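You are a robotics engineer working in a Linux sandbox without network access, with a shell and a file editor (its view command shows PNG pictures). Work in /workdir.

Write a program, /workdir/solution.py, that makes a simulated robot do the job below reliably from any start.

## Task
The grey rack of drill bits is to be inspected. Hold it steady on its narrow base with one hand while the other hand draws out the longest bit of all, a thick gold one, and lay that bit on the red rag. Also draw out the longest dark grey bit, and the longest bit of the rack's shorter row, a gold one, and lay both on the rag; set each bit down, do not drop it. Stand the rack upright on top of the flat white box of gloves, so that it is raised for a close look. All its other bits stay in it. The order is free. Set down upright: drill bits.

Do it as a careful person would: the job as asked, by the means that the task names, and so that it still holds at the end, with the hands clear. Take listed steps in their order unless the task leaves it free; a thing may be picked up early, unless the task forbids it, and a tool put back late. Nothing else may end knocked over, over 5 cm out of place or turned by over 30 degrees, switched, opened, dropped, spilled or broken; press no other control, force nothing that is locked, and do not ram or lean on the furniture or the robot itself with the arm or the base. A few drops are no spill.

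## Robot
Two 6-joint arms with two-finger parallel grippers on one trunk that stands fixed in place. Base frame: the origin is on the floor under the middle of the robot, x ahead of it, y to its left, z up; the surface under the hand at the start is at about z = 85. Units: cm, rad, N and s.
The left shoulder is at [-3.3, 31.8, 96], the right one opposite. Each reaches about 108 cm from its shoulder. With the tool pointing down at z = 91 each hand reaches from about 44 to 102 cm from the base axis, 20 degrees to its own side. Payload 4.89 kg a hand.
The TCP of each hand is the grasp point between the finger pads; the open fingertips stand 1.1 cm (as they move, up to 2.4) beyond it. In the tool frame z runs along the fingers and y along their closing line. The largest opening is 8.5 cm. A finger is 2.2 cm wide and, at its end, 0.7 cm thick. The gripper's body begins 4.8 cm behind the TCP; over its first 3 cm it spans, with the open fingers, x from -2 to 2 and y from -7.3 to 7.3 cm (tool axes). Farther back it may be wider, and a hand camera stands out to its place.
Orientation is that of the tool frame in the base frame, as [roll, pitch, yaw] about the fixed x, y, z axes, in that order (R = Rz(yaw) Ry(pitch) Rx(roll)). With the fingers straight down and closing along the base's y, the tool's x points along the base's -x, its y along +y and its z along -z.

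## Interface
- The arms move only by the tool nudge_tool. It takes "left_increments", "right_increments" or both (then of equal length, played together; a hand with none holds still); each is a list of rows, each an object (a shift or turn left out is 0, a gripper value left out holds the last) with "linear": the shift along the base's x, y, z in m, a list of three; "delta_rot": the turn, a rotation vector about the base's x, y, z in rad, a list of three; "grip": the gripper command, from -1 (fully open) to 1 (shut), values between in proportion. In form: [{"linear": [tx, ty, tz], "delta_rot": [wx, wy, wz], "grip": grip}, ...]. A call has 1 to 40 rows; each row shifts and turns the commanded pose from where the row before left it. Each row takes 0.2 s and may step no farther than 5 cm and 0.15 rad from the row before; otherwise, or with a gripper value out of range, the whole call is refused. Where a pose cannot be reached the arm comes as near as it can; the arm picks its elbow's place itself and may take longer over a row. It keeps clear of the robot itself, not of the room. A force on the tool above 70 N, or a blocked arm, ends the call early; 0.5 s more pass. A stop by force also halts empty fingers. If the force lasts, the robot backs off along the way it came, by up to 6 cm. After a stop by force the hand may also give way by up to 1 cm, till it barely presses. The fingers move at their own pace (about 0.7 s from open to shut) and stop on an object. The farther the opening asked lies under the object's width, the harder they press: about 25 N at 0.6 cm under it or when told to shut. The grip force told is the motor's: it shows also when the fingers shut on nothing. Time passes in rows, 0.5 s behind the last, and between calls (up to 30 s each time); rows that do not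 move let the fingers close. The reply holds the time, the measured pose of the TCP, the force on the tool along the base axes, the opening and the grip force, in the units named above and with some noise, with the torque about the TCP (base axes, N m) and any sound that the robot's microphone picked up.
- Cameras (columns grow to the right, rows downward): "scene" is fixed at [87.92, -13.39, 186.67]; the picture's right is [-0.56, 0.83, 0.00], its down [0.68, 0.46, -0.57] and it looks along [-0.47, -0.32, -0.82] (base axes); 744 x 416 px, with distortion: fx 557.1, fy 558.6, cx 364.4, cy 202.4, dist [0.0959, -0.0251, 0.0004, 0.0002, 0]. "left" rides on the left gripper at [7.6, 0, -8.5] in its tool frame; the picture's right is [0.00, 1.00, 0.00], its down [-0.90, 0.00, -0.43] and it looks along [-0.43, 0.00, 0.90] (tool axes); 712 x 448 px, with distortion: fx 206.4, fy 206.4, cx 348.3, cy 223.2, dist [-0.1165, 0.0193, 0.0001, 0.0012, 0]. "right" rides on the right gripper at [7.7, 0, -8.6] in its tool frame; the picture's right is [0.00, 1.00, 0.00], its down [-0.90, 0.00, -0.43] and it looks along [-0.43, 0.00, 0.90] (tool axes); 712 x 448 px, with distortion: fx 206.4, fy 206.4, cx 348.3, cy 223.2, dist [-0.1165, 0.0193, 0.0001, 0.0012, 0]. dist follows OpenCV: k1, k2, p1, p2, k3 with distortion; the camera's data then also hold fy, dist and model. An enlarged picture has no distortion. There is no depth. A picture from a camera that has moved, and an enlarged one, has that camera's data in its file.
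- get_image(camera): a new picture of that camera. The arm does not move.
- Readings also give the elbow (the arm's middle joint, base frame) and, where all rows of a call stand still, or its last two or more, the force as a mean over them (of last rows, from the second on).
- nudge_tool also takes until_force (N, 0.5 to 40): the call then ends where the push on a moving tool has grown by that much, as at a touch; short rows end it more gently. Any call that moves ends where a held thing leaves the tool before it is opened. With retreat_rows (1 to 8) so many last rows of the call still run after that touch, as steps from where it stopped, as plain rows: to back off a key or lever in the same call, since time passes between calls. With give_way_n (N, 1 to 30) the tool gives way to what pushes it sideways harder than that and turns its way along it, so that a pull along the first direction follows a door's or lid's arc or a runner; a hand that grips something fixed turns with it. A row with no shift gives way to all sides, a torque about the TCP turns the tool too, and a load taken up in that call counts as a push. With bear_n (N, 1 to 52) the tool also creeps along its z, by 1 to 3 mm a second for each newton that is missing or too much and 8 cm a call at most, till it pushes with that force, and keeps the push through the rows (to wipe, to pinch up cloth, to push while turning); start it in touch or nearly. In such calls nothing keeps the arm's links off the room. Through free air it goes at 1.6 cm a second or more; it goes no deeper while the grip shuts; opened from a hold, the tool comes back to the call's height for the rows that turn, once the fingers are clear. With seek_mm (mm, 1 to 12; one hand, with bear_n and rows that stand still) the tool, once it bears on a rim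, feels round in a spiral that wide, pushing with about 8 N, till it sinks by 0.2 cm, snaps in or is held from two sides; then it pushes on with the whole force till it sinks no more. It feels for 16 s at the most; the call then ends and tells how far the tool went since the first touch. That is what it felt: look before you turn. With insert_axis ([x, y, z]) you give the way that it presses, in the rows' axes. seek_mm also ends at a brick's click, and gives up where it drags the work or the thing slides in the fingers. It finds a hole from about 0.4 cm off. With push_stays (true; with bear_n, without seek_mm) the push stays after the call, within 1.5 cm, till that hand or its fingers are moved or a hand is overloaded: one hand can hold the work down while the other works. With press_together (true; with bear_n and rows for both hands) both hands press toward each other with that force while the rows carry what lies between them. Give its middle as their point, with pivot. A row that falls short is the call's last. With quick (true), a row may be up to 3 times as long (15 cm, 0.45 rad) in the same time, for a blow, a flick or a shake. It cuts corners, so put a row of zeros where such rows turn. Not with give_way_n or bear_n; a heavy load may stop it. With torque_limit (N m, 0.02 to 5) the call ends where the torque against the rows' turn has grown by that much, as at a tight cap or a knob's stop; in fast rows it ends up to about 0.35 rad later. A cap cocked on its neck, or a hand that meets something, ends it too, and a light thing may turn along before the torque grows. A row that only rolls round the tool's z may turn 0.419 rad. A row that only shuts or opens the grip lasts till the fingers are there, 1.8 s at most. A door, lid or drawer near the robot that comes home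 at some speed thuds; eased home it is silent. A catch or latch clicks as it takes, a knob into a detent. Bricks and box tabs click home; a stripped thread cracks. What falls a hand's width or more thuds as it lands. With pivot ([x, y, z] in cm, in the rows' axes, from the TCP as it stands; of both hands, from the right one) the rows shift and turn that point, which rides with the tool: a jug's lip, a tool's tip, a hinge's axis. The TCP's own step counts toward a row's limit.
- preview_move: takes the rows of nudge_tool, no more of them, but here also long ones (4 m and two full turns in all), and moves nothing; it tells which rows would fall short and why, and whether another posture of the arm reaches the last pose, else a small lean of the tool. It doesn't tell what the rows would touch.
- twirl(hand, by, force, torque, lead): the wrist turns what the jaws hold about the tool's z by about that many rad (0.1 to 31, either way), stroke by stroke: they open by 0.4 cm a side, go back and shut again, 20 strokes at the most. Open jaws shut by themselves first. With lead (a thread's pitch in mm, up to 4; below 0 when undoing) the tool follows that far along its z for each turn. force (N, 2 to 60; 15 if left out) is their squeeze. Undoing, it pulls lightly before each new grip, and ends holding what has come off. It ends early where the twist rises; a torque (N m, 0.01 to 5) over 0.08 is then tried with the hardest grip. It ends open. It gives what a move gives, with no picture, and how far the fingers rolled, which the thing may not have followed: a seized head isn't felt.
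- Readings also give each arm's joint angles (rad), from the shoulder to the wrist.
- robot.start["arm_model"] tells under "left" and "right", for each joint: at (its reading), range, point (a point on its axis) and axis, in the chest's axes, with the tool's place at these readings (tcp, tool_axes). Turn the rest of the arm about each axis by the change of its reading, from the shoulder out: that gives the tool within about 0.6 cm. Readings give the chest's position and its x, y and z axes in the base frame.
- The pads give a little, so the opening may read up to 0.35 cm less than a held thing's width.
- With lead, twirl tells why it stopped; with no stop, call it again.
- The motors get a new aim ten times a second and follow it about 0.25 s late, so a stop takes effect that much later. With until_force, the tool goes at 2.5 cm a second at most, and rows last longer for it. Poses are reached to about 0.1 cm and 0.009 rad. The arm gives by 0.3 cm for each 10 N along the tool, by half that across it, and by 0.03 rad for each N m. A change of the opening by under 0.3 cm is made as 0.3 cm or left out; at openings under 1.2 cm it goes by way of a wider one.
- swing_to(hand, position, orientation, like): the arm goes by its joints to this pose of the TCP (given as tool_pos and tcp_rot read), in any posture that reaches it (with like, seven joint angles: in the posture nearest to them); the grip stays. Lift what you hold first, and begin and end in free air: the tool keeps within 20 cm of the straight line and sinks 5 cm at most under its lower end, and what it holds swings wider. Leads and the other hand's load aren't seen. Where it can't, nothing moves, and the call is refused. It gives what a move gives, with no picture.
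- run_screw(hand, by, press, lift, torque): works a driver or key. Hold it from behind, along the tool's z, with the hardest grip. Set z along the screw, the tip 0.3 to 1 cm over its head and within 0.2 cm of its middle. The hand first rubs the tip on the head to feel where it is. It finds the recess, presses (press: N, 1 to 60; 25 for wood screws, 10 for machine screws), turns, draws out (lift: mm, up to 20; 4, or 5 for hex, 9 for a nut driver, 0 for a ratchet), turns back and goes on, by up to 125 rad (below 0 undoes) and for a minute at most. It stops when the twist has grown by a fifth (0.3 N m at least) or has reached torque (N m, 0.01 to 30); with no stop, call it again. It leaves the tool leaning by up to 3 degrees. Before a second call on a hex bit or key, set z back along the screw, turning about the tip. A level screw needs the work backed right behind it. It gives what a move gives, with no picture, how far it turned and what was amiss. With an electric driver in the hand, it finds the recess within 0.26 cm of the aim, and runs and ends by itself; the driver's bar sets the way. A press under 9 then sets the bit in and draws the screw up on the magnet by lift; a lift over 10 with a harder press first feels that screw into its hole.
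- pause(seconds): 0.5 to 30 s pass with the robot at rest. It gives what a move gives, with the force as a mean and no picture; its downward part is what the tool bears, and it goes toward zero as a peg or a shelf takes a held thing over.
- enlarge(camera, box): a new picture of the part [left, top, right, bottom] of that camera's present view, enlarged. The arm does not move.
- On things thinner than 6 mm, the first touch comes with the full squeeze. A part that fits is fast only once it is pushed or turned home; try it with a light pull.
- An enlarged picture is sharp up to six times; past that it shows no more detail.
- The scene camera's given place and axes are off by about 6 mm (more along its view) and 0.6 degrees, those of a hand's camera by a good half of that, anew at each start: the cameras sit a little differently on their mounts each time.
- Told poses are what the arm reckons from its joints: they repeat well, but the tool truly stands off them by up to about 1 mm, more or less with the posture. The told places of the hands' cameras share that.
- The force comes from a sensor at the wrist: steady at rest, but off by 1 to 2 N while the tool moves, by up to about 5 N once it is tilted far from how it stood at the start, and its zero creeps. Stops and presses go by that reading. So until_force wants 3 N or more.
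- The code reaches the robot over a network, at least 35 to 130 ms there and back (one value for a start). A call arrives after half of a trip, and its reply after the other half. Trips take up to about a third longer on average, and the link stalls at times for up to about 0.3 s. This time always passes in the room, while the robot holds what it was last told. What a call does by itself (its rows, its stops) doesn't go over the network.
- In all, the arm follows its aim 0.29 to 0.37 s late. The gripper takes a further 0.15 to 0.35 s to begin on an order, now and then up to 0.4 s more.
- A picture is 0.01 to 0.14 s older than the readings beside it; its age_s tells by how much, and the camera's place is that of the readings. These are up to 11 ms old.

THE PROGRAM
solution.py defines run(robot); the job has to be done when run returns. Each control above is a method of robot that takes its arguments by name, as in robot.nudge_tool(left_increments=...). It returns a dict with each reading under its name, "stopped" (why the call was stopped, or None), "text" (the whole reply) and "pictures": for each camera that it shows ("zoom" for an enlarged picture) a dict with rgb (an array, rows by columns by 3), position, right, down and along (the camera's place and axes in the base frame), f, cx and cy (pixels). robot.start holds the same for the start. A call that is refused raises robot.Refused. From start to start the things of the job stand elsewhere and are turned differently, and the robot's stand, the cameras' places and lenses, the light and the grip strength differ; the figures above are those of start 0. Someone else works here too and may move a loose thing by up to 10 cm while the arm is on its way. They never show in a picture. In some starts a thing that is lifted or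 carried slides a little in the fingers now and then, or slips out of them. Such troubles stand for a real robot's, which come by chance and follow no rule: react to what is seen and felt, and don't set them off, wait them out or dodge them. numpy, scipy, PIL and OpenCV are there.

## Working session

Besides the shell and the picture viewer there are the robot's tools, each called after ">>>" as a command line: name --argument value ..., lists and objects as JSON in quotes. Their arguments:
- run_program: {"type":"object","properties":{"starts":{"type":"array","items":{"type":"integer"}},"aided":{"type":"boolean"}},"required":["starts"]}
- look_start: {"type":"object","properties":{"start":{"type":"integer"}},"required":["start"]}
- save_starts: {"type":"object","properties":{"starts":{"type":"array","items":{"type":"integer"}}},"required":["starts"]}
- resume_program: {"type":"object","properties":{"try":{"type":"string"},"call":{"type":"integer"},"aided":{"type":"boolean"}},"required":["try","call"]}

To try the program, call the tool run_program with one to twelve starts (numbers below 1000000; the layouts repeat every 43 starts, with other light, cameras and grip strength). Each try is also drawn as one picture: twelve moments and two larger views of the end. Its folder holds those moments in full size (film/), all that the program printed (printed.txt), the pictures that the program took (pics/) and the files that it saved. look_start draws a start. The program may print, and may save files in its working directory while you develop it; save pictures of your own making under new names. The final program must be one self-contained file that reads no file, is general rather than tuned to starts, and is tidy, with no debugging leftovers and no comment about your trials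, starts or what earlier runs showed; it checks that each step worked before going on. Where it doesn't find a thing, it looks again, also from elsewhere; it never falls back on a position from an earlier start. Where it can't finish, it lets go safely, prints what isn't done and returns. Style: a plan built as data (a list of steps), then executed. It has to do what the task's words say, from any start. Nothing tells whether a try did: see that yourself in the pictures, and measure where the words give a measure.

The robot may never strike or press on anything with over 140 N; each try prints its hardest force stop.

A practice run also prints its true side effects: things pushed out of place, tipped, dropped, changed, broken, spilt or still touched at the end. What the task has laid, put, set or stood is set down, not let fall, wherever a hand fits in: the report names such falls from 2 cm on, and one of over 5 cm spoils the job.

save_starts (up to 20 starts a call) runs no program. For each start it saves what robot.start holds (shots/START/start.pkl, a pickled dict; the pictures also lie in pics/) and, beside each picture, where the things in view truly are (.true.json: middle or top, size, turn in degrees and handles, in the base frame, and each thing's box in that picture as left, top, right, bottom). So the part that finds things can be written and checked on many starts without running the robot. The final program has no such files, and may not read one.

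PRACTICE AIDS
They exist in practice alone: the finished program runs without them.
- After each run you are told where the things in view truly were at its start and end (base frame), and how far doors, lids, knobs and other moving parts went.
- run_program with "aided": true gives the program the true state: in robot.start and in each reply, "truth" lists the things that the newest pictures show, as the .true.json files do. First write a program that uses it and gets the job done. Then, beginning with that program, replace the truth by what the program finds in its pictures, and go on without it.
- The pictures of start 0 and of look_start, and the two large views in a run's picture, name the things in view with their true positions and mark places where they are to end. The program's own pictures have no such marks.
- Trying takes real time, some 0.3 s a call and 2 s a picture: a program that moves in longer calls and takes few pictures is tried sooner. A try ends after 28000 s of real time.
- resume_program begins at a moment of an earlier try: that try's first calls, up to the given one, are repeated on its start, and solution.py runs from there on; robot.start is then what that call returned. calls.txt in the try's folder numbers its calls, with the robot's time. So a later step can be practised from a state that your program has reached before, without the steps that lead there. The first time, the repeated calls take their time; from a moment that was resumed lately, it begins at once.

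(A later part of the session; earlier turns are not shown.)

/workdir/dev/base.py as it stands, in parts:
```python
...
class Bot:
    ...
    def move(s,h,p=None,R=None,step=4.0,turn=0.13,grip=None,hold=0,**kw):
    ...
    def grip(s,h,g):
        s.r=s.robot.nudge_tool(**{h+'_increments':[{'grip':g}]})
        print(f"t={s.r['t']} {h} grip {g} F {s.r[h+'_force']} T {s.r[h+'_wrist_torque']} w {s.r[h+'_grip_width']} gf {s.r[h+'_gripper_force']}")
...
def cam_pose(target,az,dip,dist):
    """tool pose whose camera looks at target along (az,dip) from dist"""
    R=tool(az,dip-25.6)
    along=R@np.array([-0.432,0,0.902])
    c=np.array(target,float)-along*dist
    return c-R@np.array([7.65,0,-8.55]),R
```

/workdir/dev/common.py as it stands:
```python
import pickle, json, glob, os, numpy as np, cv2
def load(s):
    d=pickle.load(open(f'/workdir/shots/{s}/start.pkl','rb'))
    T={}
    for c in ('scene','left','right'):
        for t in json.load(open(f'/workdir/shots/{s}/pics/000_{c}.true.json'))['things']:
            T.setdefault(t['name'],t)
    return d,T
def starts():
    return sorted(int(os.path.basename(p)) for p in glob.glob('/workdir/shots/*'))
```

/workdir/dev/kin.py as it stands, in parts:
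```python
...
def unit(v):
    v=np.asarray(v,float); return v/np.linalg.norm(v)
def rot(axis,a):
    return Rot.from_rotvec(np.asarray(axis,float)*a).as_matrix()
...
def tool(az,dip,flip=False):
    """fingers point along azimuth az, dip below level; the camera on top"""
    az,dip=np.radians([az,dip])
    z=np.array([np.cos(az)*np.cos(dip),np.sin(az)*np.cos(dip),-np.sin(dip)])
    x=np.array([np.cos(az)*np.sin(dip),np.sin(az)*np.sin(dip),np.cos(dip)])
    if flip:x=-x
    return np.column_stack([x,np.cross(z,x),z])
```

View /workdir/dev/out/z.png

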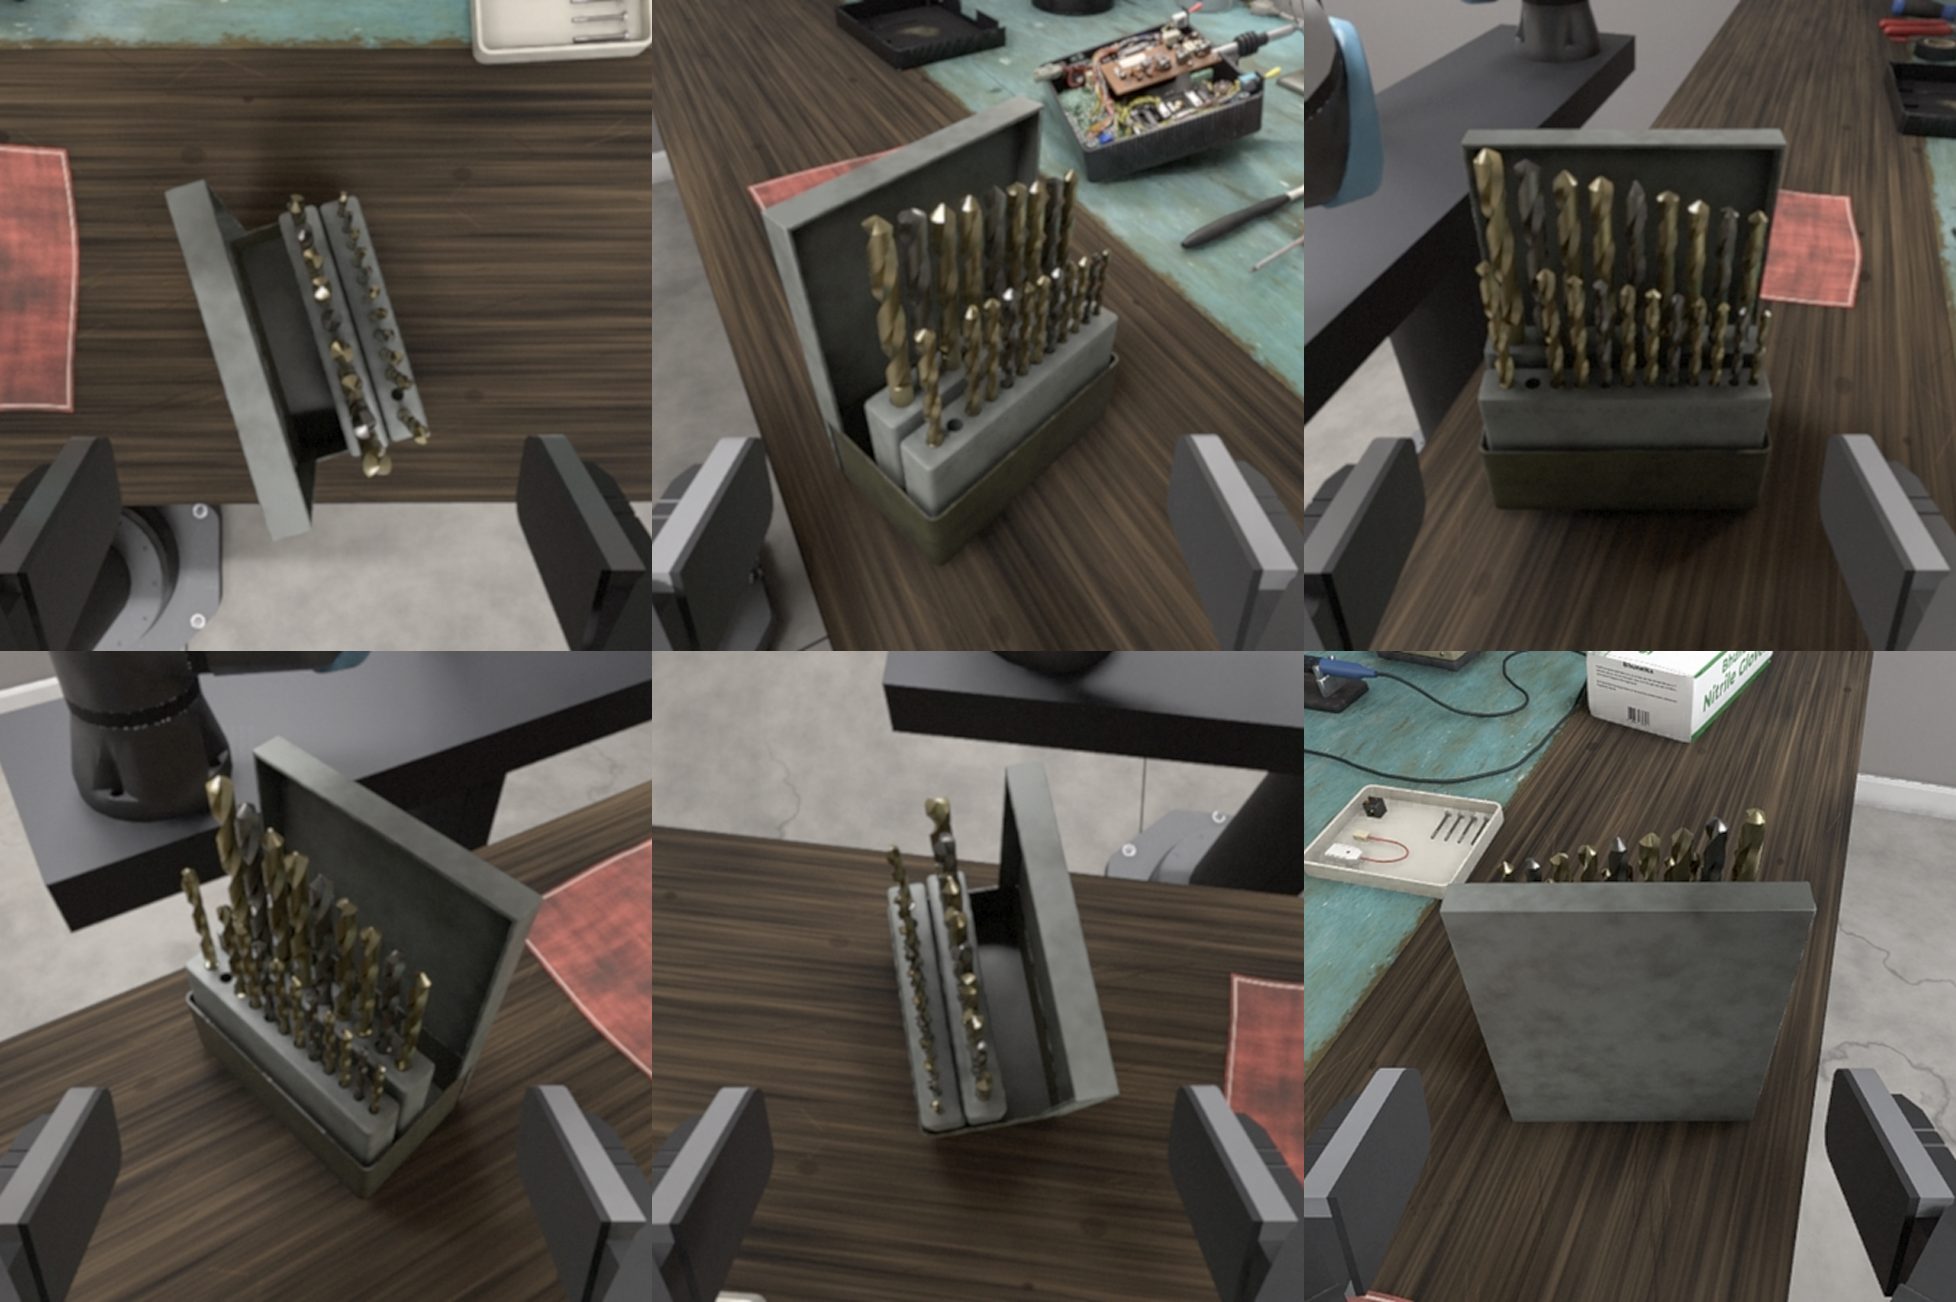

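```bash
cd /workdir/dev; cat > tri.py <<'E'
import json,numpy as np,cv2
from scipy.optimize import least_squares
from kin import *
np.set_printoptions(precision=2,suppress=True,linewidth=150)
D='/workdir/runs/004_start0/pics/'
F=['005','011','015','018','021','026']
cams=[json.load(open(D+f+'_zoom.json')) for f in F]
def mont(u,v):
    i=int(u//652)+3*int(v//651); return i,((u%652+.5)/1.45-.5+130,(v%651+.5)/1.45-.5)
Rz=rot([0,0,1],np.radians(17));o=np.array([44.93,-43.72,85])
obs={
'lid top front -x':[(311,527),(790,229),(1464,145),(254,758),(1004,768),(1810,883)],
'lid top back -x':[(275,540),(762,207),(1464,130),(276,737),(1044,763),(1815,911)],
'lid top front +x':[(205,180),(1040,112),(1785,145),(518,920),(1076,1101),(1447,882)],
'lid top back +x':[(165,191),(1022,97),(1781,130),(542,897),(1118,1093),(1440,910)],
'lid bottom back +x':[(1514,1120)],
'lid bottom back -x':[(1754,1120)],
'tray top front -x':[(932,521),(1479,448),(184,1000)],
'tray top front +x':[(1121,362),(1772,450),(367,1166),(922,1134)],
'tray bot front -x':[(940,563),(1496,509)],
'tray bot front +x':[(1759,509),(366,1198)],
'block top front -x':[(926,475),(1481,389),(187,965),(427,432),(888,889)],
'block top front +x':[(1119,320),(1770,392),(377,1128),(358,195),(921,1126)],
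'rblock top back -x':[(865,402),(352,456)],
'rblock top back +x':[(279,214),(436,1070),(1008,1114)],
'tip10':[(878,214),(1486,148),(218,775),(1755,808),(378,470)],
'tip7':[(1073,169),(1759,211),(423,971),(1507,862)],
'tip6.8':[(926,326),(187,867),(896,848)],
}
for n,pts in obs.items():
    A=np.zeros((3,3));b=np.zeros(3);rays=[]
    for u,v in pts:
        i,(x,y)=mont(u,v);c=cams[i]
        d=unit(np.array(c['along'])+np.array(c['right'])*(x-c['cx'])/c['f']+np.array(c['down'])*(y-c['cy'])/c['f'])
        M=np.eye(3)-np.outer(d,d);A+=M;b+=M@c['position'];rays.append((np.array(c['position']),d,M))
    if len(pts)==1: p0,d,_=rays[0];p=p0+d*(85-p0[2])/d[2]
    else:p=np.linalg.solve(A,b)
    print(n,Rz.T@(p-o),np.array([np.linalg.norm(M@(p-p0)) for p0,d,M in rays]))
E
python3 tri.py
```

```text
lid top front -x [-6.68  2.21 16.05] [0.52 0.23 0.12 0.3  0.24 0.33]
lid top back -x [-6.76  3.68 16.13] [0.42 0.32 0.34 0.26 0.3  0.42]
lid top front +x [ 6.42  2.34 16.08] [0.35 0.5  0.26 0.18 0.37 0.63]
lid top back +x [ 6.47  3.75 16.16] [0.43 0.25 0.23 0.25 0.3  0.5 ]
lid bottom back +x [6.86 3.15 0.  ] [0.]
lid bottom back -x [-6.59  3.23  0.  ] [0.]
tray top front -x [-6.82 -4.05  4.52] [0.27 0.11 0.37]
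tray top front +x [ 6.25 -4.12  4.52] [0.21 0.05 0.11 0.34]
tray bot front -x [-6.69 -3.82 -0.07] [0.21 0.21]
tray bot front +x [ 6.31 -3.96 -0.23] [0. 0.]
block top front -x [-6.39 -3.54  7.39] [0.28 0.35 0.28 0.32 0.52]
block top front +x [ 5.96 -3.58  7.52] [0.24 0.23 0.11 0.19 0.54]
rblock top back -x [-6.34  0.74  7.94] [0.01 0.01]
rblock top back +x [6.23 0.34 7.57] [0.34 0.24 0.28]
tip10 [-5.08 -0.63 17.32] [0.18 0.21 0.23 0.54 0.44]
tip7 [ 4.96 -0.69 14.82] [0.29 0.21 0.11 0.4 ]
tip6.8 [-5.23 -2.78 13.89] [0.25 0.17 0.25]
```

```bash
cd /workdir/dev; cat >> tri.py <<'E'
print('bundle')
known={'tip10':[-5.036,-.495,17.6],'tip7':[5.32,-.495,15.0],'tip6.8':[-5.2,-2.7,14.1]}
names=['lid top front','lid top back','lid bottom back','tray top front','tray bot front','block top front','rblock top back']
x0=np.r_[np.zeros(12),[6.8,2.5,16.5, 6.8,4.1,16.5, 6.8,3.3,0, 6.8,-4.1,4.5, 6.8,-4.1,0, 6.4,-3.6,7.5, 6.4,.6,7.9],0,0,0]
def res(x):
    r=[]
    Rz=rot([0,0,1],np.radians(17)+x[-1]);oo=o+[x[-3],x[-2],0]
    for n,pts in obs.items():
        if n in known:P=np.array(known[n])
        else:
            k=names.index(n[:-3]);P=x[12+3*k:15+3*k]*[1 if n[-2]=='+' else -1,1,1]
        W=Rz@P+oo
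        for u,v in pts:
            i,(a,b)=mont(u,v);c=cams[i];e=x[6:12] if i==5 else x[:6]
            M=np.array([c['right'],c['down'],c['along']])
            q=Rot.from_rotvec(e[3:]).as_matrix()@(M@(W-c['position'])-e[:3])
            r+=[q[0]/q[2]*c['f']+c['cx']-a,q[1]/q[2]*c['f']+c['cy']-b]
    return np.r_[r,x[[0,1,2,6,7,8]]/.3,x[[3,4,5,9,10,11]]/.006,x[-3:]/[.05,.05,.005],x[12+8]*20,x[12+14]*20]
s=least_squares(res,x0,loss='soft_l1');print(s.x[:3],np.degrees(s.x[3:6]),s.x[6:9],np.degrees(s.x[9:12]),s.x[-3:],np.std(s.fun))
for k,n in enumerate(names):print(n,s.x[12+3*k:15+3*k])
E
python3 tri.py | sed -n '/bundle/,$p'
cat > e2.py <<'E'
def run(robot):
    b=Bot(robot)
    T={t['name']:t for t in robot.start['truth']}
    c=np.array(T['drill index']['centre']); yaw=T['drill index']['yaw']; c[2]=85
    Rr=rot([0,0,1],np.radians(yaw))
    W=lambda *p:c+Rr@np.array(p)
    def tell():
        r=robot.get_image(camera='scene'); print([t for t in r['truth'] if t['name'] in('drill index','10 mm drill bit')])
    def zoom(P,half=12):
        cam=robot.start['pictures']['scene']; d=np.array(P)-cam['position']; z=d@cam['along']
        u=cam['cx']+cam['f']*(d@cam['right'])/z; v=cam['cy']+cam['f']*(d@cam['down'])/z; h=cam['f']*half/z
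        robot.enlarge(camera='scene',box=[int(u-h*1.6),int(v-h),int(u+h*1.6),int(v+h)])
    def weigh():
        r=robot.pause(seconds=0.7); print('   weigh',r['right_force'],r['right_wrist_torque'],r['right_grip_width'],r['right_gripper_force'])
    R=tool(yaw+180,90)
    b.move('right',W(-1,3.3,22),R,grip=0.4)
    weigh()
    b.move('right',W(-1,3.3,15.8),R,step=1)
    zoom(W(0,0,18)); robot.get_image(camera='right')
    weigh()
    b.grip('right',1); weigh(); tell()
    b.move('right',W(-1,3.3,16.8),R,step=.5); weigh(); tell()
    b.move('right',W(-1,3.3,19.8),R,step=1); weigh(); tell(); zoom(W(0,0,18)); robot.get_image(camera='right')
    b.move('right',W(-1,3.3,19.8),tool(yaw+120,90)); weigh(); tell()
    b.move('right',W(-1,3.3,19.8),R); weigh(); tell()
    b.move('right',W(-1,3.3,15.8),R,step=.5); weigh(); tell()
    b.grip('right',0.4); weigh(); tell()
    b.move('right',W(-1,3.3,25),R,step=2); tell()
E
cat kin.py base.py e2.py > ../solution.py
```

```text
bundle
[ 0.26  0.02 -0.7 ] [-0.49 -0.08 -0.18] [ 0.35  0.24 -0.6 ] [0.12 0.26 0.1 ] [-0.01 -0.06 -0.  ] 1.5201474193885554
lid top front [ 6.7   2.47 16.37]
lid top back [ 6.74  3.95 16.44]
lid bottom back [ 6.78  3.73 -0.  ]
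tray top front [ 6.64 -4.03  4.71]
tray bot front [ 6.58 -3.89 -0.  ]
block top front [ 6.24 -3.57  7.87]
rblock top back [6.35 0.41 8.34]
```

>>> run_program --starts '[0]' --aided true

```text
start 0: the program ran to its end; ended at 30 s after 31 calls; force stops 0; side effects: none; picture: runs/005_start0/film.png
truly, at the start (base frame, cm): drill index middle [44.9, -43.7, 93.2], turned 17.0 degrees; 10 mm drill bit middle [40.3, -45.7, 95.7], turned 101.0 degrees; shop rag middle [48.3, -19.2, 85.1], its own corners [[39.4, -11.0, 85.1], [40.0, -27.7, 85.2], [56.7, -27.2, 85.1], [56.1, -10.5, 85.2]], 100% lying open; 9.5 mm drill bit middle [41.6, -45.2, 95.5], turned 138.0 degrees; 6.8 mm drill bit middle [40.7, -47.8, 93.6], turned 17.0 degrees; box of nitrile gloves middle [53.7, -92.2, 88.3], turned 77.0 degrees; 9 mm drill bit middle [43.0, -44.8, 95.3], turned 175.0 degrees; 8.7 mm drill bit middle [44.2, -44.4, 95.1], turned -148.0 degrees; 8.5 mm drill bit middle [45.5, -44.1, 95.1], turned -111.0 degrees; 8 mm drill bit middle [46.7, -43.7, 94.8], turned -74.0 degrees; 7.5 mm drill bit middle [47.9, -43.3, 94.6], turned -37.0 degrees; 6.4 mm drill bit middle [42.9, -47.2, 93.5], turned 91.0 degrees; 6 mm drill bit middle [43.9, -46.9, 93.3], turned 128.0 degrees; 5.8 mm drill bit middle [44.9, -46.6, 93.2], turned 165.0 degrees; 7.2 mm drill bit middle [49.1, -43.0, 94.5], turned 0.0 degrees; 5.5 mm drill bit middle [45.8, -46.3, 93.1], turned -158.0 degrees
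truly, at the end (base frame, cm): drill index middle [45.1, -43.9, 93.2], turned 17.0 degrees; 10 mm drill bit middle [40.4, -45.8, 95.7], turned 101.0 degrees; shop rag middle [48.3, -19.2, 85.1], its own corners [[39.4, -11.0, 85.1], [40.0, -27.7, 85.2], [56.7, -27.2, 85.1], [56.1, -10.5, 85.2]], 100% lying open; 9.5 mm drill bit middle [41.8, -45.4, 95.5], turned 138.0 degrees; 6.8 mm drill bit middle [40.9, -47.9, 93.6], turned 17.0 degrees; box of nitrile gloves middle [53.7, -92.2, 88.3], turned 77.0 degrees; 9 mm drill bit middle [43.1, -45.0, 95.3], turned 175.0 degrees; 8.7 mm drill bit middle [44.4, -44.6, 95.1], turned -148.0 degrees; 8.5 mm drill bit middle [45.6, -44.2, 95.1], turned -111.0 degrees; 8 mm drill bit middle [46.9, -43.8, 94.8], turned -74.0 degrees; 7.5 mm drill bit middle [48.0, -43.4, 94.6], turned -37.0 degrees; 7.2 mm drill bit middle [49.2, -43.1, 94.5], turned 0.0 degrees; 7 mm drill bit middle [50.3, -42.8, 94.4], turned 37.0 degrees; 6.4 mm drill bit middle [43.0, -47.3, 93.5], turned 91.0 degrees; 6 mm drill bit middle [44.0, -47.0, 93.3], turned 128.0 degrees; 5.8 mm drill bit middle [45.0, -46.7, 93.2], turned 165.0 degrees
': [45.0, -43.8, 97.3], 'size': [13.6, 8.2, 16.5], 'yaw': 17.0, 'tilt': 1, 'foot_top_z': [89.0, 105.7]}, {'name': '10 mm drill bit', 'centre': [40.3, -45.7, 99.8], 'size': [1.0, 1.0, 13.8], 'yaw': 101.0, 'tilt': 1, 'foot_top_z': [92.8, 106.7]}]
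t=17.3 right to [ 42.98 -40.84 104.8 ] err [-0.01  0.05 -0.02] 0.008 F [0.1, -0.2, -9.5] T [0.38, -0.2, 0.0] w 1.49 gf 24.7 stop None pics []
   weigh [0.4, -0.2, -9.6] [0.37, -0.17, -0.01] 1.49 24.5
[{'name': 'drill index', 'centre': [41.5, -44.0, 97.2], 'size': [13.6, 8.2, 16.5], 'yaw': -43.0, 'tilt': 1, 'foot_top_z': [88.9, 105.5]}, {'name': '10 mm drill bit', 'centre': [37.5, -40.9, 99.6], 'size': [1.0, 1.0, 13.8], 'yaw': 41.0, 'tilt': 1, 'foot_top_z': [92.7, 106.5]}]
t=21.1 right to [ 42.98 -40.84 104.8 ] err [ 0.03 -0.06 -0.03] 0.014 F [0.4, -0.2, -9.6] T [0.41, 0.17, 0.02] w 1.49 gf 24.7 stop None pics []
   weigh [0.1, 0.1, -9.4] [0.36, 0.19, 0.01] 1.49 24.9
[{'name': 'drill index', 'centre': [44.9, -43.9, 97.2], 'size': [13.6, 8.2, 16.5], 'yaw': 17.0, 'tilt': 1, 'foot_top_z': [88.8, 105.6]}, {'name': '10 mm drill bit', 'centre': [40.2, -45.8, 99.7], 'size': [1.0, 1.0, 13.8], 'yaw': 101.0, 'tilt': 1, 'foot_top_z': [92.8, 106.6]}]
t=24.8 right to [ 42.98 -40.84 100.8 ] err [ 0.08 -0.    0.08] 0.009 F [0.6, -0.4, -6.5] T [0.31, 0.3, 0.02] w 1.49 gf 25.2 stop None pics []
   weigh [0.9, -0.1, -6.1] [0.29, 0.28, 0.03] 1.49 24.9
[{'name': 'drill index', 'centre': [45.0, -43.8, 93.3], 'size': [13.6, 8.2, 16.5], 'yaw': 17.0, 'tilt': 1, 'foot_top_z': [85.0, 101.6]}, {'name': '10 mm drill bit', 'centre': [40.4, -45.7, 95.8], 'size': [1.0, 1.0, 13.8], 'yaw': 101.0, 'tilt': 1, 'foot_top_z': [88.8, 102.7]}]
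t=27.4 right grip 0.4 F [0.1, -0.2, 0.1] T [0.03, 0.02, 0.02] w 2.57 gf 0.1
   weigh [0.4, -0.3, 0.1] [0.05, 0.05, 0.02] 2.57 0.1
[{'name': 'drill index', 'centre': [45.1, -43.9, 93.2], 'size': [13.6, 8.2, 16.5], 'yaw': 17.0, 'tilt': 0, 'foot_top_z': [85.0, 101.5]}, {'name': '10 mm drill bit', 'centre': [40.4, -45.8, 95.7], 'size': [1.0, 1.0, 13.8], 'yaw': 101.0, 'tilt': 0, 'foot_top_z': [88.8, 102.6]}]
t=30.4 right to [ 42.98 -40.84 110.  ] err [-0.06  0.01  0.01] 0.003 F [-0.2, -0.6, -0.7] T [0.1, -0.03, -0.01] w 2.57 gf 0.1 stop None pics []
[{'name': 'drill index', 'centre': [45.1, -43.9, 93.2], 'size': [13.6, 8.2, 16.5], 'yaw': 17.0, 'tilt': 0, 'foot_top_z': [85.0, 101.5]}, {'name': '10 mm drill bit', 'centre': [40.4, -45.8, 95.7], 'size': [1.0, 1.0, 13.8], 'yaw': 101.0, 'tilt': 0, 'foot_top_z': [88.8, 102.6]}]
```

```bash
cd /workdir/runs/005_start0; grep -v "^\[" printed.txt | head -14 | cut -c1-170; ls pics | grep png | tr '\n' ' '; cd pics;  python3 -c "
import cv2,glob,numpy as np
F=sorted(glob.glob('*zoom.png'))+sorted(glob.glob('*right.png'))[1:]
ims=[cv2.resize(cv2.imread(f),(744,460)) for f in F]
ims=[(255*(i/255.)**0.7).astype(np.uint8) for i in ims]
cv2.imwrite('/workdir/dev/out/z.png',np.vstack([np.hstack(ims[:2]),np.hstack(ims[2:4])]))"
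```

```text
t=1.9 right to [ 42.98 -40.84 107.  ] err [-0.02  0.02 -0.03] 0.000 F [0.1, -0.1, 0.1] T [0.02, 0.0, 0.02] w 2.59 gf 0.1 stop None pics []
   weigh [0.4, -0.5, -0.1] [0.06, 0.03, 0.02] 2.59 0.0
t=5.3 right to [ 42.98 -40.84 100.8 ] err [0.01 0.01 0.05] 0.000 F [0.5, -0.4, 0.1] T [0.05, 0.06, 0.02] w 2.59 gf 0.1 stop None pics []
   weigh [0.4, -0.1, 0.3] [0.0, 0.06, 0.01] 2.59 0.0
t=8.0 right grip 1 F [0.6, -1.0, 0.4] T [0.27, 0.14, -0.01] w 1.49 gf 24.6
   weigh [0.5, -1.2, 0.6] [0.32, 0.18, -0.01] 1.49 25.0
t=10.6 right to [ 42.98 -40.84 101.8 ] err [-0.01  0.01 -0.06] 0.006 F [0.4, -0.4, -9.7] T [0.39, 0.21, 0.0] w 1.49 gf 24.6 stop None pics []
   weigh [0.2, 0.0, -10.0] [0.37, 0.2, -0.02] 1.49 24.8
t=13.4 right to [ 42.98 -40.84 104.8 ] err [0.01 0.01 0.06] 0.009 F [0.0, -0.1, -10.0] T [0.39, 0.19, -0.01] w 1.49 gf 24.8 stop None pics []
   weigh [0.0, -0.1, -10.1] [0.38, 0.19, -0.01] 1.49 24.7
t=17.3 right to [ 42.98 -40.84 104.8 ] err [-0.01  0.05 -0.02] 0.008 F [0.1, -0.2, -9.5] T [0.38, -0.2, 0.0] w 1.49 gf 24.7 stop None pics []
   weigh [0.4, -0.2, -9.6] [0.37, -0.17, -0.01] 1.49 24.5
t=21.1 right to [ 42.98 -40.84 104.8 ] err [ 0.03 -0.06 -0.03] 0.014 F [0.4, -0.2, -9.6] T [0.41, 0.17, 0.02] w 1.49 gf 24.7 stop None pics []
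   weigh [0.1, 0.1, -9.4] [0.36, 0.19, 0.01] 1.49 24.9
000_left.png 000_right.png 000_scene.png 005_zoom.png 006_right.png 010_scene.png 013_scene.png 016_scene.png 017_zoom.png 018_right.png 021_scene.png 024_scene.png 027_scene.png 030_scene.png 032_scene.png 
```

View /workdir/dev/out/z.png

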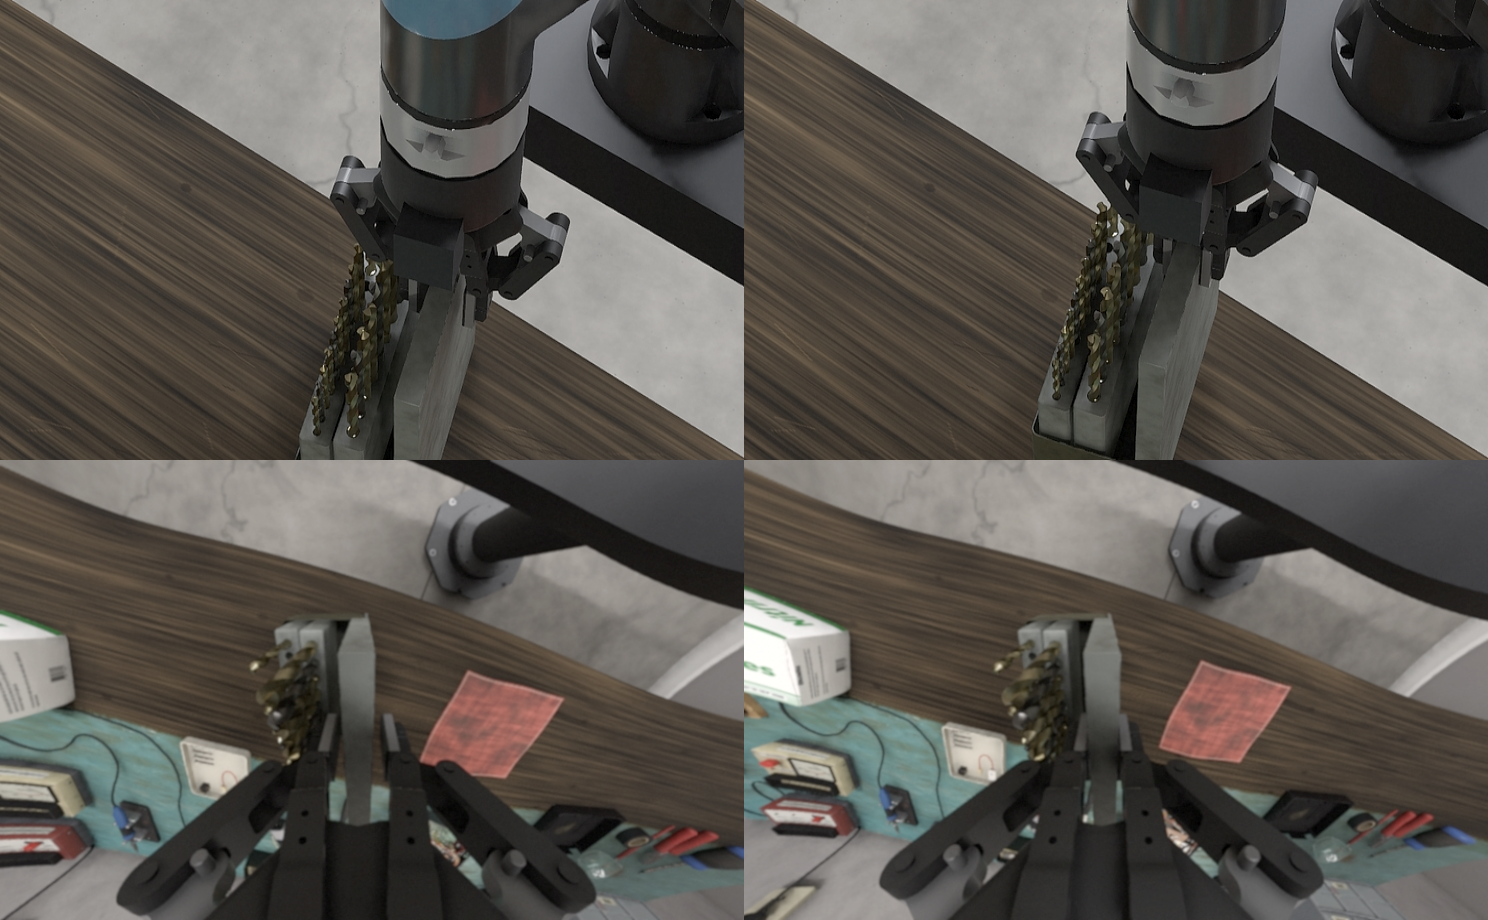

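```bash
cd /workdir/dev; sed -i 's/ pics {list(s.r.get(.pictures.,{}))}//' base.py; cat > e3.py <<'E'
import json
def run(robot):
    b=Bot(robot)
    log=[]
    def shot():
        robot.enlarge(camera='left',box=[128,84,568,360]); log.append([b.r['right_tool_pos'],b.r['right_tcp_rot'],b.r['right_grip_width']])
    b.move('right',(48,-45,116),tool(180,90),grip=0.5)
    p,R=cam_pose((48,-45,126),-90,0,30)
    R=tool(-90,25.6,True); p=np.array([48,-17,126])-R@np.array([7.65,0,-8.55])
    b.move('left',p,R); shot()
    b.move('right',R=tool(90,90)); shot()
    b.grip('right',-1); shot()
    b.move('right',R=tool(180,90)); shot()
    json.dump(log,open('log.json','w'))
E
cat kin.py base.py e3.py > ../solution.py
```

```text
(no output)
```

>>> run_program --starts '[0]'

```text
start 0: the program ran to its end; ended at 14 s after 9 calls; force stops 0; side effects: none; picture: runs/006_start0/film.png
truly, at the start (base frame, cm): drill index middle [44.9, -43.7, 93.2], turned 17.0 degrees; 10 mm drill bit middle [40.3, -45.7, 95.7], turned 101.0 degrees; shop rag middle [48.3, -19.2, 85.1], its own corners [[39.4, -11.0, 85.1], [40.0, -27.7, 85.2], [56.7, -27.2, 85.1], [56.1, -10.5, 85.2]], 100% lying open; 9.5 mm drill bit middle [41.6, -45.2, 95.5], turned 138.0 degrees; 6.8 mm drill bit middle [40.7, -47.8, 93.6], turned 17.0 degrees; box of nitrile gloves middle [53.7, -92.2, 88.3], turned 77.0 degrees; 9 mm drill bit middle [43.0, -44.8, 95.3], turned 175.0 degrees; 8.7 mm drill bit middle [44.2, -44.4, 95.1], turned -148.0 degrees; 8.5 mm drill bit middle [45.5, -44.1, 95.1], turned -111.0 degrees; 8 mm drill bit middle [46.7, -43.7, 94.8], turned -74.0 degrees; 7.5 mm drill bit middle [47.9, -43.3, 94.6], turned -37.0 degrees; 6.4 mm drill bit middle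 [42.9, -47.2, 93.5], turned 91.0 degrees; 6 mm drill bit middle [43.9, -46.9, 93.3], turned 128.0 degrees; 5.8 mm drill bit middle [44.9, -46.6, 93.2], turned 165.0 degrees; 7.2 mm drill bit middle [49.1, -43.0, 94.5], turned 0.0 degrees; 5.5 mm drill bit middle [45.8, -46.3, 93.1], turned -158.0 degrees
truly, at the end (base frame, cm): drill index middle [44.9, -43.7, 93.2], turned 17.0 degrees; 10 mm drill bit middle [40.3, -45.7, 95.7], turned 101.0 degrees; shop rag middle [48.3, -19.2, 85.1], its own corners [[39.4, -11.0, 85.1], [40.0, -27.7, 85.2], [56.7, -27.2, 85.1], [56.1, -10.5, 85.2]], 100% lying open; 9.5 mm drill bit middle [41.6, -45.2, 95.5], turned 138.0 degrees; 6.8 mm drill bit middle [40.7, -47.8, 93.6], turned 17.0 degrees; box of nitrile gloves middle [53.7, -92.2, 88.3], turned 77.0 degrees; 8.5 mm drill bit middle [45.5, -44.1, 95.1], turned -111.0 degrees; 8.7 mm drill bit middle [44.2, -44.4, 95.1], turned -148.0 degrees; 8 mm drill bit middle [46.7, -43.7, 94.8], turned -74.0 degrees; 9 mm drill bit middle [43.0, -44.8, 95.3], turned 175.0 degrees; 7.5 mm drill bit middle [47.9, -43.3, 94.6], turned -37.0 degrees; 7.2 mm drill bit middle [49.1, -43.0, 94.5], turned 0.0 degrees; 7 mm drill bit middle [50.2, -42.6, 94.4], turned 37.0 degrees; 5.5 mm drill bit middle [45.8, -46.3, 93.1], turned -158.0 degrees; 5.8 mm drill bit middle [44.9, -46.6, 93.2], turned 165.0 degrees; 5.2 mm drill bit middle [46.8, -46.0, 92.9], turned -121.0 degrees
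t=1.7 right to [ 48. -45. 116.] err [ 0.02  0.04 -0.04] 0.003 F [-0.2, -0.5, -0.4] T [0.05, -0.04, 0.01] w 2.16 gf 0.1 stop None
t=5.4 left to [ 48.   -28.02 129.2 ] err [-0.07  0.02  0.04] 0.004 F [0.1, 1.5, 1.8] T [0.14, -0.1, 0.03] w 8.53 gf 0.1 stop None
t=8.8 right to [ 47.99 -44.98 115.97] err [ 0.    0.   -0.01] 0.002 F [0.0, 0.0, 0.0] T [0.0, -0.01, 0.01] w 2.16 gf 0.0 stop None
t=10.5 right grip -1 F [0.0, 0.3, 0.1] T [-0.03, -0.01, 0.01] w 8.53 gf 0.0
t=13.9 right to [ 47.98 -44.97 115.96] err [ 0.03 -0.06  0.02] 0.005 F [0.0, -0.2, -0.4] T [0.02, -0.01, 0.01] w 8.53 gf 0.1 stop None
```

```bash
cd /workdir/dev; cat > g.py <<'E'
import json,glob,cv2,numpy as np
from kin import *
D='/workdir/runs/006_start0/'
log=json.load(open(D+'log.json'));ims=[]
for f,(p,e,w) in zip(sorted(glob.glob(D+'pics/*zoom.png')),log):
    im=cv2.imread(f);c=json.load(open(f[:-3]+'json'))
    # resample onto the plane y = tool y, 25 px per cm
    k=25;X,Z=np.meshgrid(np.arange(12,-12,-1/k),np.arange(22,-4,-1/k))
    P=np.stack([p[0]+X,p[1]+0*X,p[2]+Z],-1)-c['position']-np.array([.35*-1,0,.24*0])
    z=P@c['along'];u=c['cx']+c['f']*(P@c['right'])/z;v=c['cy']+c['f']*(P@c['down'])/z
    o=cv2.remap(im,u.astype('f'),v.astype('f'),cv2.INTER_CUBIC);o=(255*(o/255.)**.55).astype('u1')
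    for a in range(0,24,2):cv2.line(o,(a*k,0),(a*k,8),(0,255,255));cv2.putText(o,str(12-a),(a*k-5,22),0,.4,(0,255,255))
    for a in range(0,26,2):cv2.line(o,(0,a*k),(8,a*k),(0,255,255));cv2.putText(o,str(22-a),(10,a*k+4),0,.4,(0,255,255))
    for a in range(0,24,2):
        for b in range(0,26,2):cv2.circle(o,(a*k,b*k),1,(0,0,255),-1)
    ims.append(o)
cv2.imwrite('out/z.png',np.hstack([ims[0],ims[1],ims[2]]))
E
python3 g.py
```

```text
(no output)
```

View /workdir/dev/out/z.png

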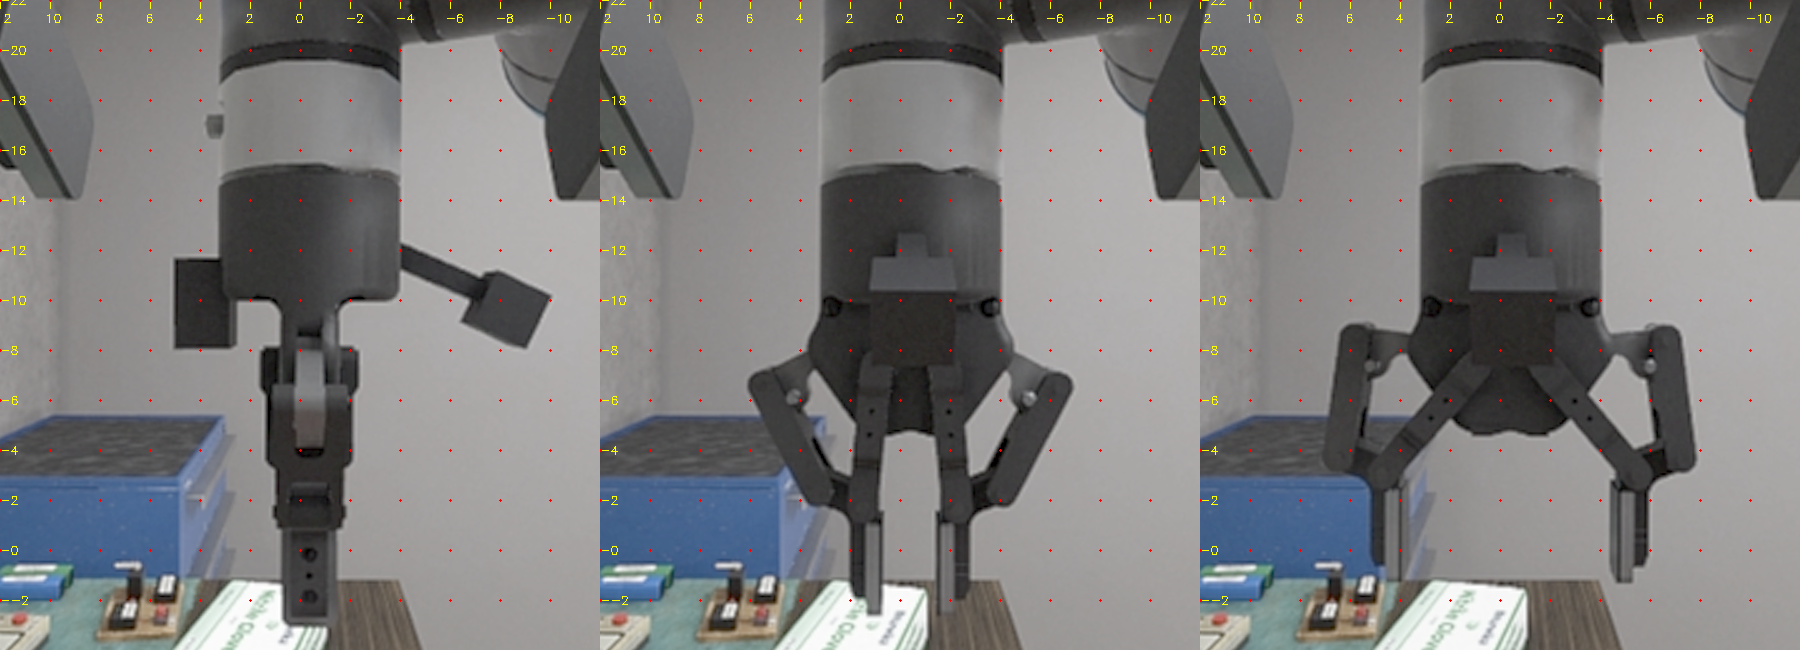

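```bash
cd /workdir/dev; cat >> common.py <<'E'
def proj(c,P):
    d=np.asarray(P,float)-c['position'];z=d@c['along'];x=d@c['right']/z;y=d@c['down']/z
    if 'dist' in c:
        k1,k2,p1,p2,k3=c['dist'];r=x*x+y*y;g=1+k1*r+k2*r*r+k3*r**3
        x,y=x*g+2*p1*x*y+p2*(r+2*x*x),y*g+p1*(r+2*y*y)+2*p2*x*y
    return c['cx']+c['f']*x,c['cy']+c.get('fy',c['f'])*y
E
python3 - <<'E'
from common import *
k=8;Y,X=np.meshgrid(np.arange(50,-105,-1/k),np.arange(55,-25,-1/k))
st=[]
for s in starts():
    d,T=load(s);g=T['shop rag']['centre'];c=d['pictures']['scene']
    u,v=proj(c,np.stack([X+g[0],Y+g[1],85+0*X],-1))
    o=cv2.remap(c['rgb'][...,::-1].astype('f'),u.astype('f'),v.astype('f'),1,borderValue=(np.nan,)*3);st.append(o[::1,::1].astype('float16'))
m=np.vstack([np.nan_to_num(np.nanmedian(np.array([a[i:i+80] for a in st]).astype('f'),0)) for i in range(0,640,80)]);m=(255*(m/255)**.7).astype('u1')
P=lambda x,y:(int((50-y)*k),int((55-x)*k))
for s in range(43):
    d,T=load(s);g=T['shop rag']['centre']
    for n,col in(('drill index',(0,255,255)),('box of nitrile gloves',(255,0,255))):
        cv2.circle(m,P(T[n]['centre'][0]-g[0],T[n]['centre'][1]-g[1]),3,col,-1)
for x in range(-20,55,10):cv2.putText(m,str(x),P(x,50),0,.5,(255,255,255));cv2.line(m,P(x,50),P(x,46),(255,255,255))
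for y in range(-100,50,10):cv2.putText(m,str(y),P(-24,y),0,.5,(0,0,255));cv2.line(m,P(-25,y),P(-21,y),(0,0,255))
cv2.imwrite('out/z.png',m)
np.set_printoptions(precision=2,suppress=True,linewidth=170)
rows=[]
for s in starts():
    d,T=load(s);c=d['pictures']['right'];r=T['drill index'];a=np.radians(r['yaw']);g=np.array(T['shop rag']['centre'])
    im=cv2.GaussianBlur(c['rgb'].astype('f'),(0,0),.8)+2
    def col(P):
        u,v=proj(c,P);ok=(u>0)&(u<711)&(v>0)&(v<300)
        if not ok.any():return [np.nan]*3
        q=np.log(np.median(im[v[ok].astype(int),u[ok].astype(int)],0));return [q[0]-q[1],q[2]-q[1],q[1]]
    t=np.linspace(-5,5,15)
    lid=np.stack([r['centre'][0]+t*np.cos(a)-3.3*np.sin(a),r['centre'][1]+t*np.sin(a)+3.3*np.cos(a),101.4+0*t],-1)
    Q=np.random.default_rng(0).uniform(-1,1,(300,3))
    rows.append(np.r_[col(g+[0,-35,0]+Q*[13,40,0]),col(lid),col(g+Q*[6,6,0]),col(g+[22,-60,0]+Q*[4,8,0]),col(np.array(T['box of nitrile gloves']['centre'])+[0,0,3.3]+Q*[4,4,0])])
R=np.array(rows).reshape(-1,5,3)
print('wood',np.nanpercentile(R[:,0],[0,10,50,90,100],axis=0).T)
for i,n in enumerate(['lid','rag','mat','box']):print(n,'rel. wood',np.nanpercentile(R[:,i+1]-R[:,0],[0,10,50,90,100],axis=0).T)
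E
```

```text
wood [[ 0.08  0.15  0.2   0.26  0.32]
 [-0.47 -0.36 -0.31 -0.23 -0.19]
 [ 3.57  3.62  3.76  4.    4.13]]
lid rel. wood [[-0.25 -0.22 -0.2  -0.17 -0.1 ]
 [ 0.11  0.16  0.19  0.22  0.28]
 [-0.24  0.52  0.95  1.07  1.2 ]]
rag rel. wood [[0.35 0.4  0.42 0.44 0.48]
 [0.06 0.12 0.13 0.15 0.16]
 [0.27 0.39 0.55 0.63 0.68]]
mat rel. wood [[-0.53 -0.51 -0.47 -0.37 -0.21]
 [ 0.14  0.15  0.17  0.21  0.24]
 [-0.54  0.54  0.85  0.97  1.05]]
box rel. wood [[-0.32 -0.27 -0.22 -0.18 -0.16]
 [ 0.16  0.22  0.25  0.31  0.35]
 [ 1.42  1.54  1.73  1.82  1.88]]
```

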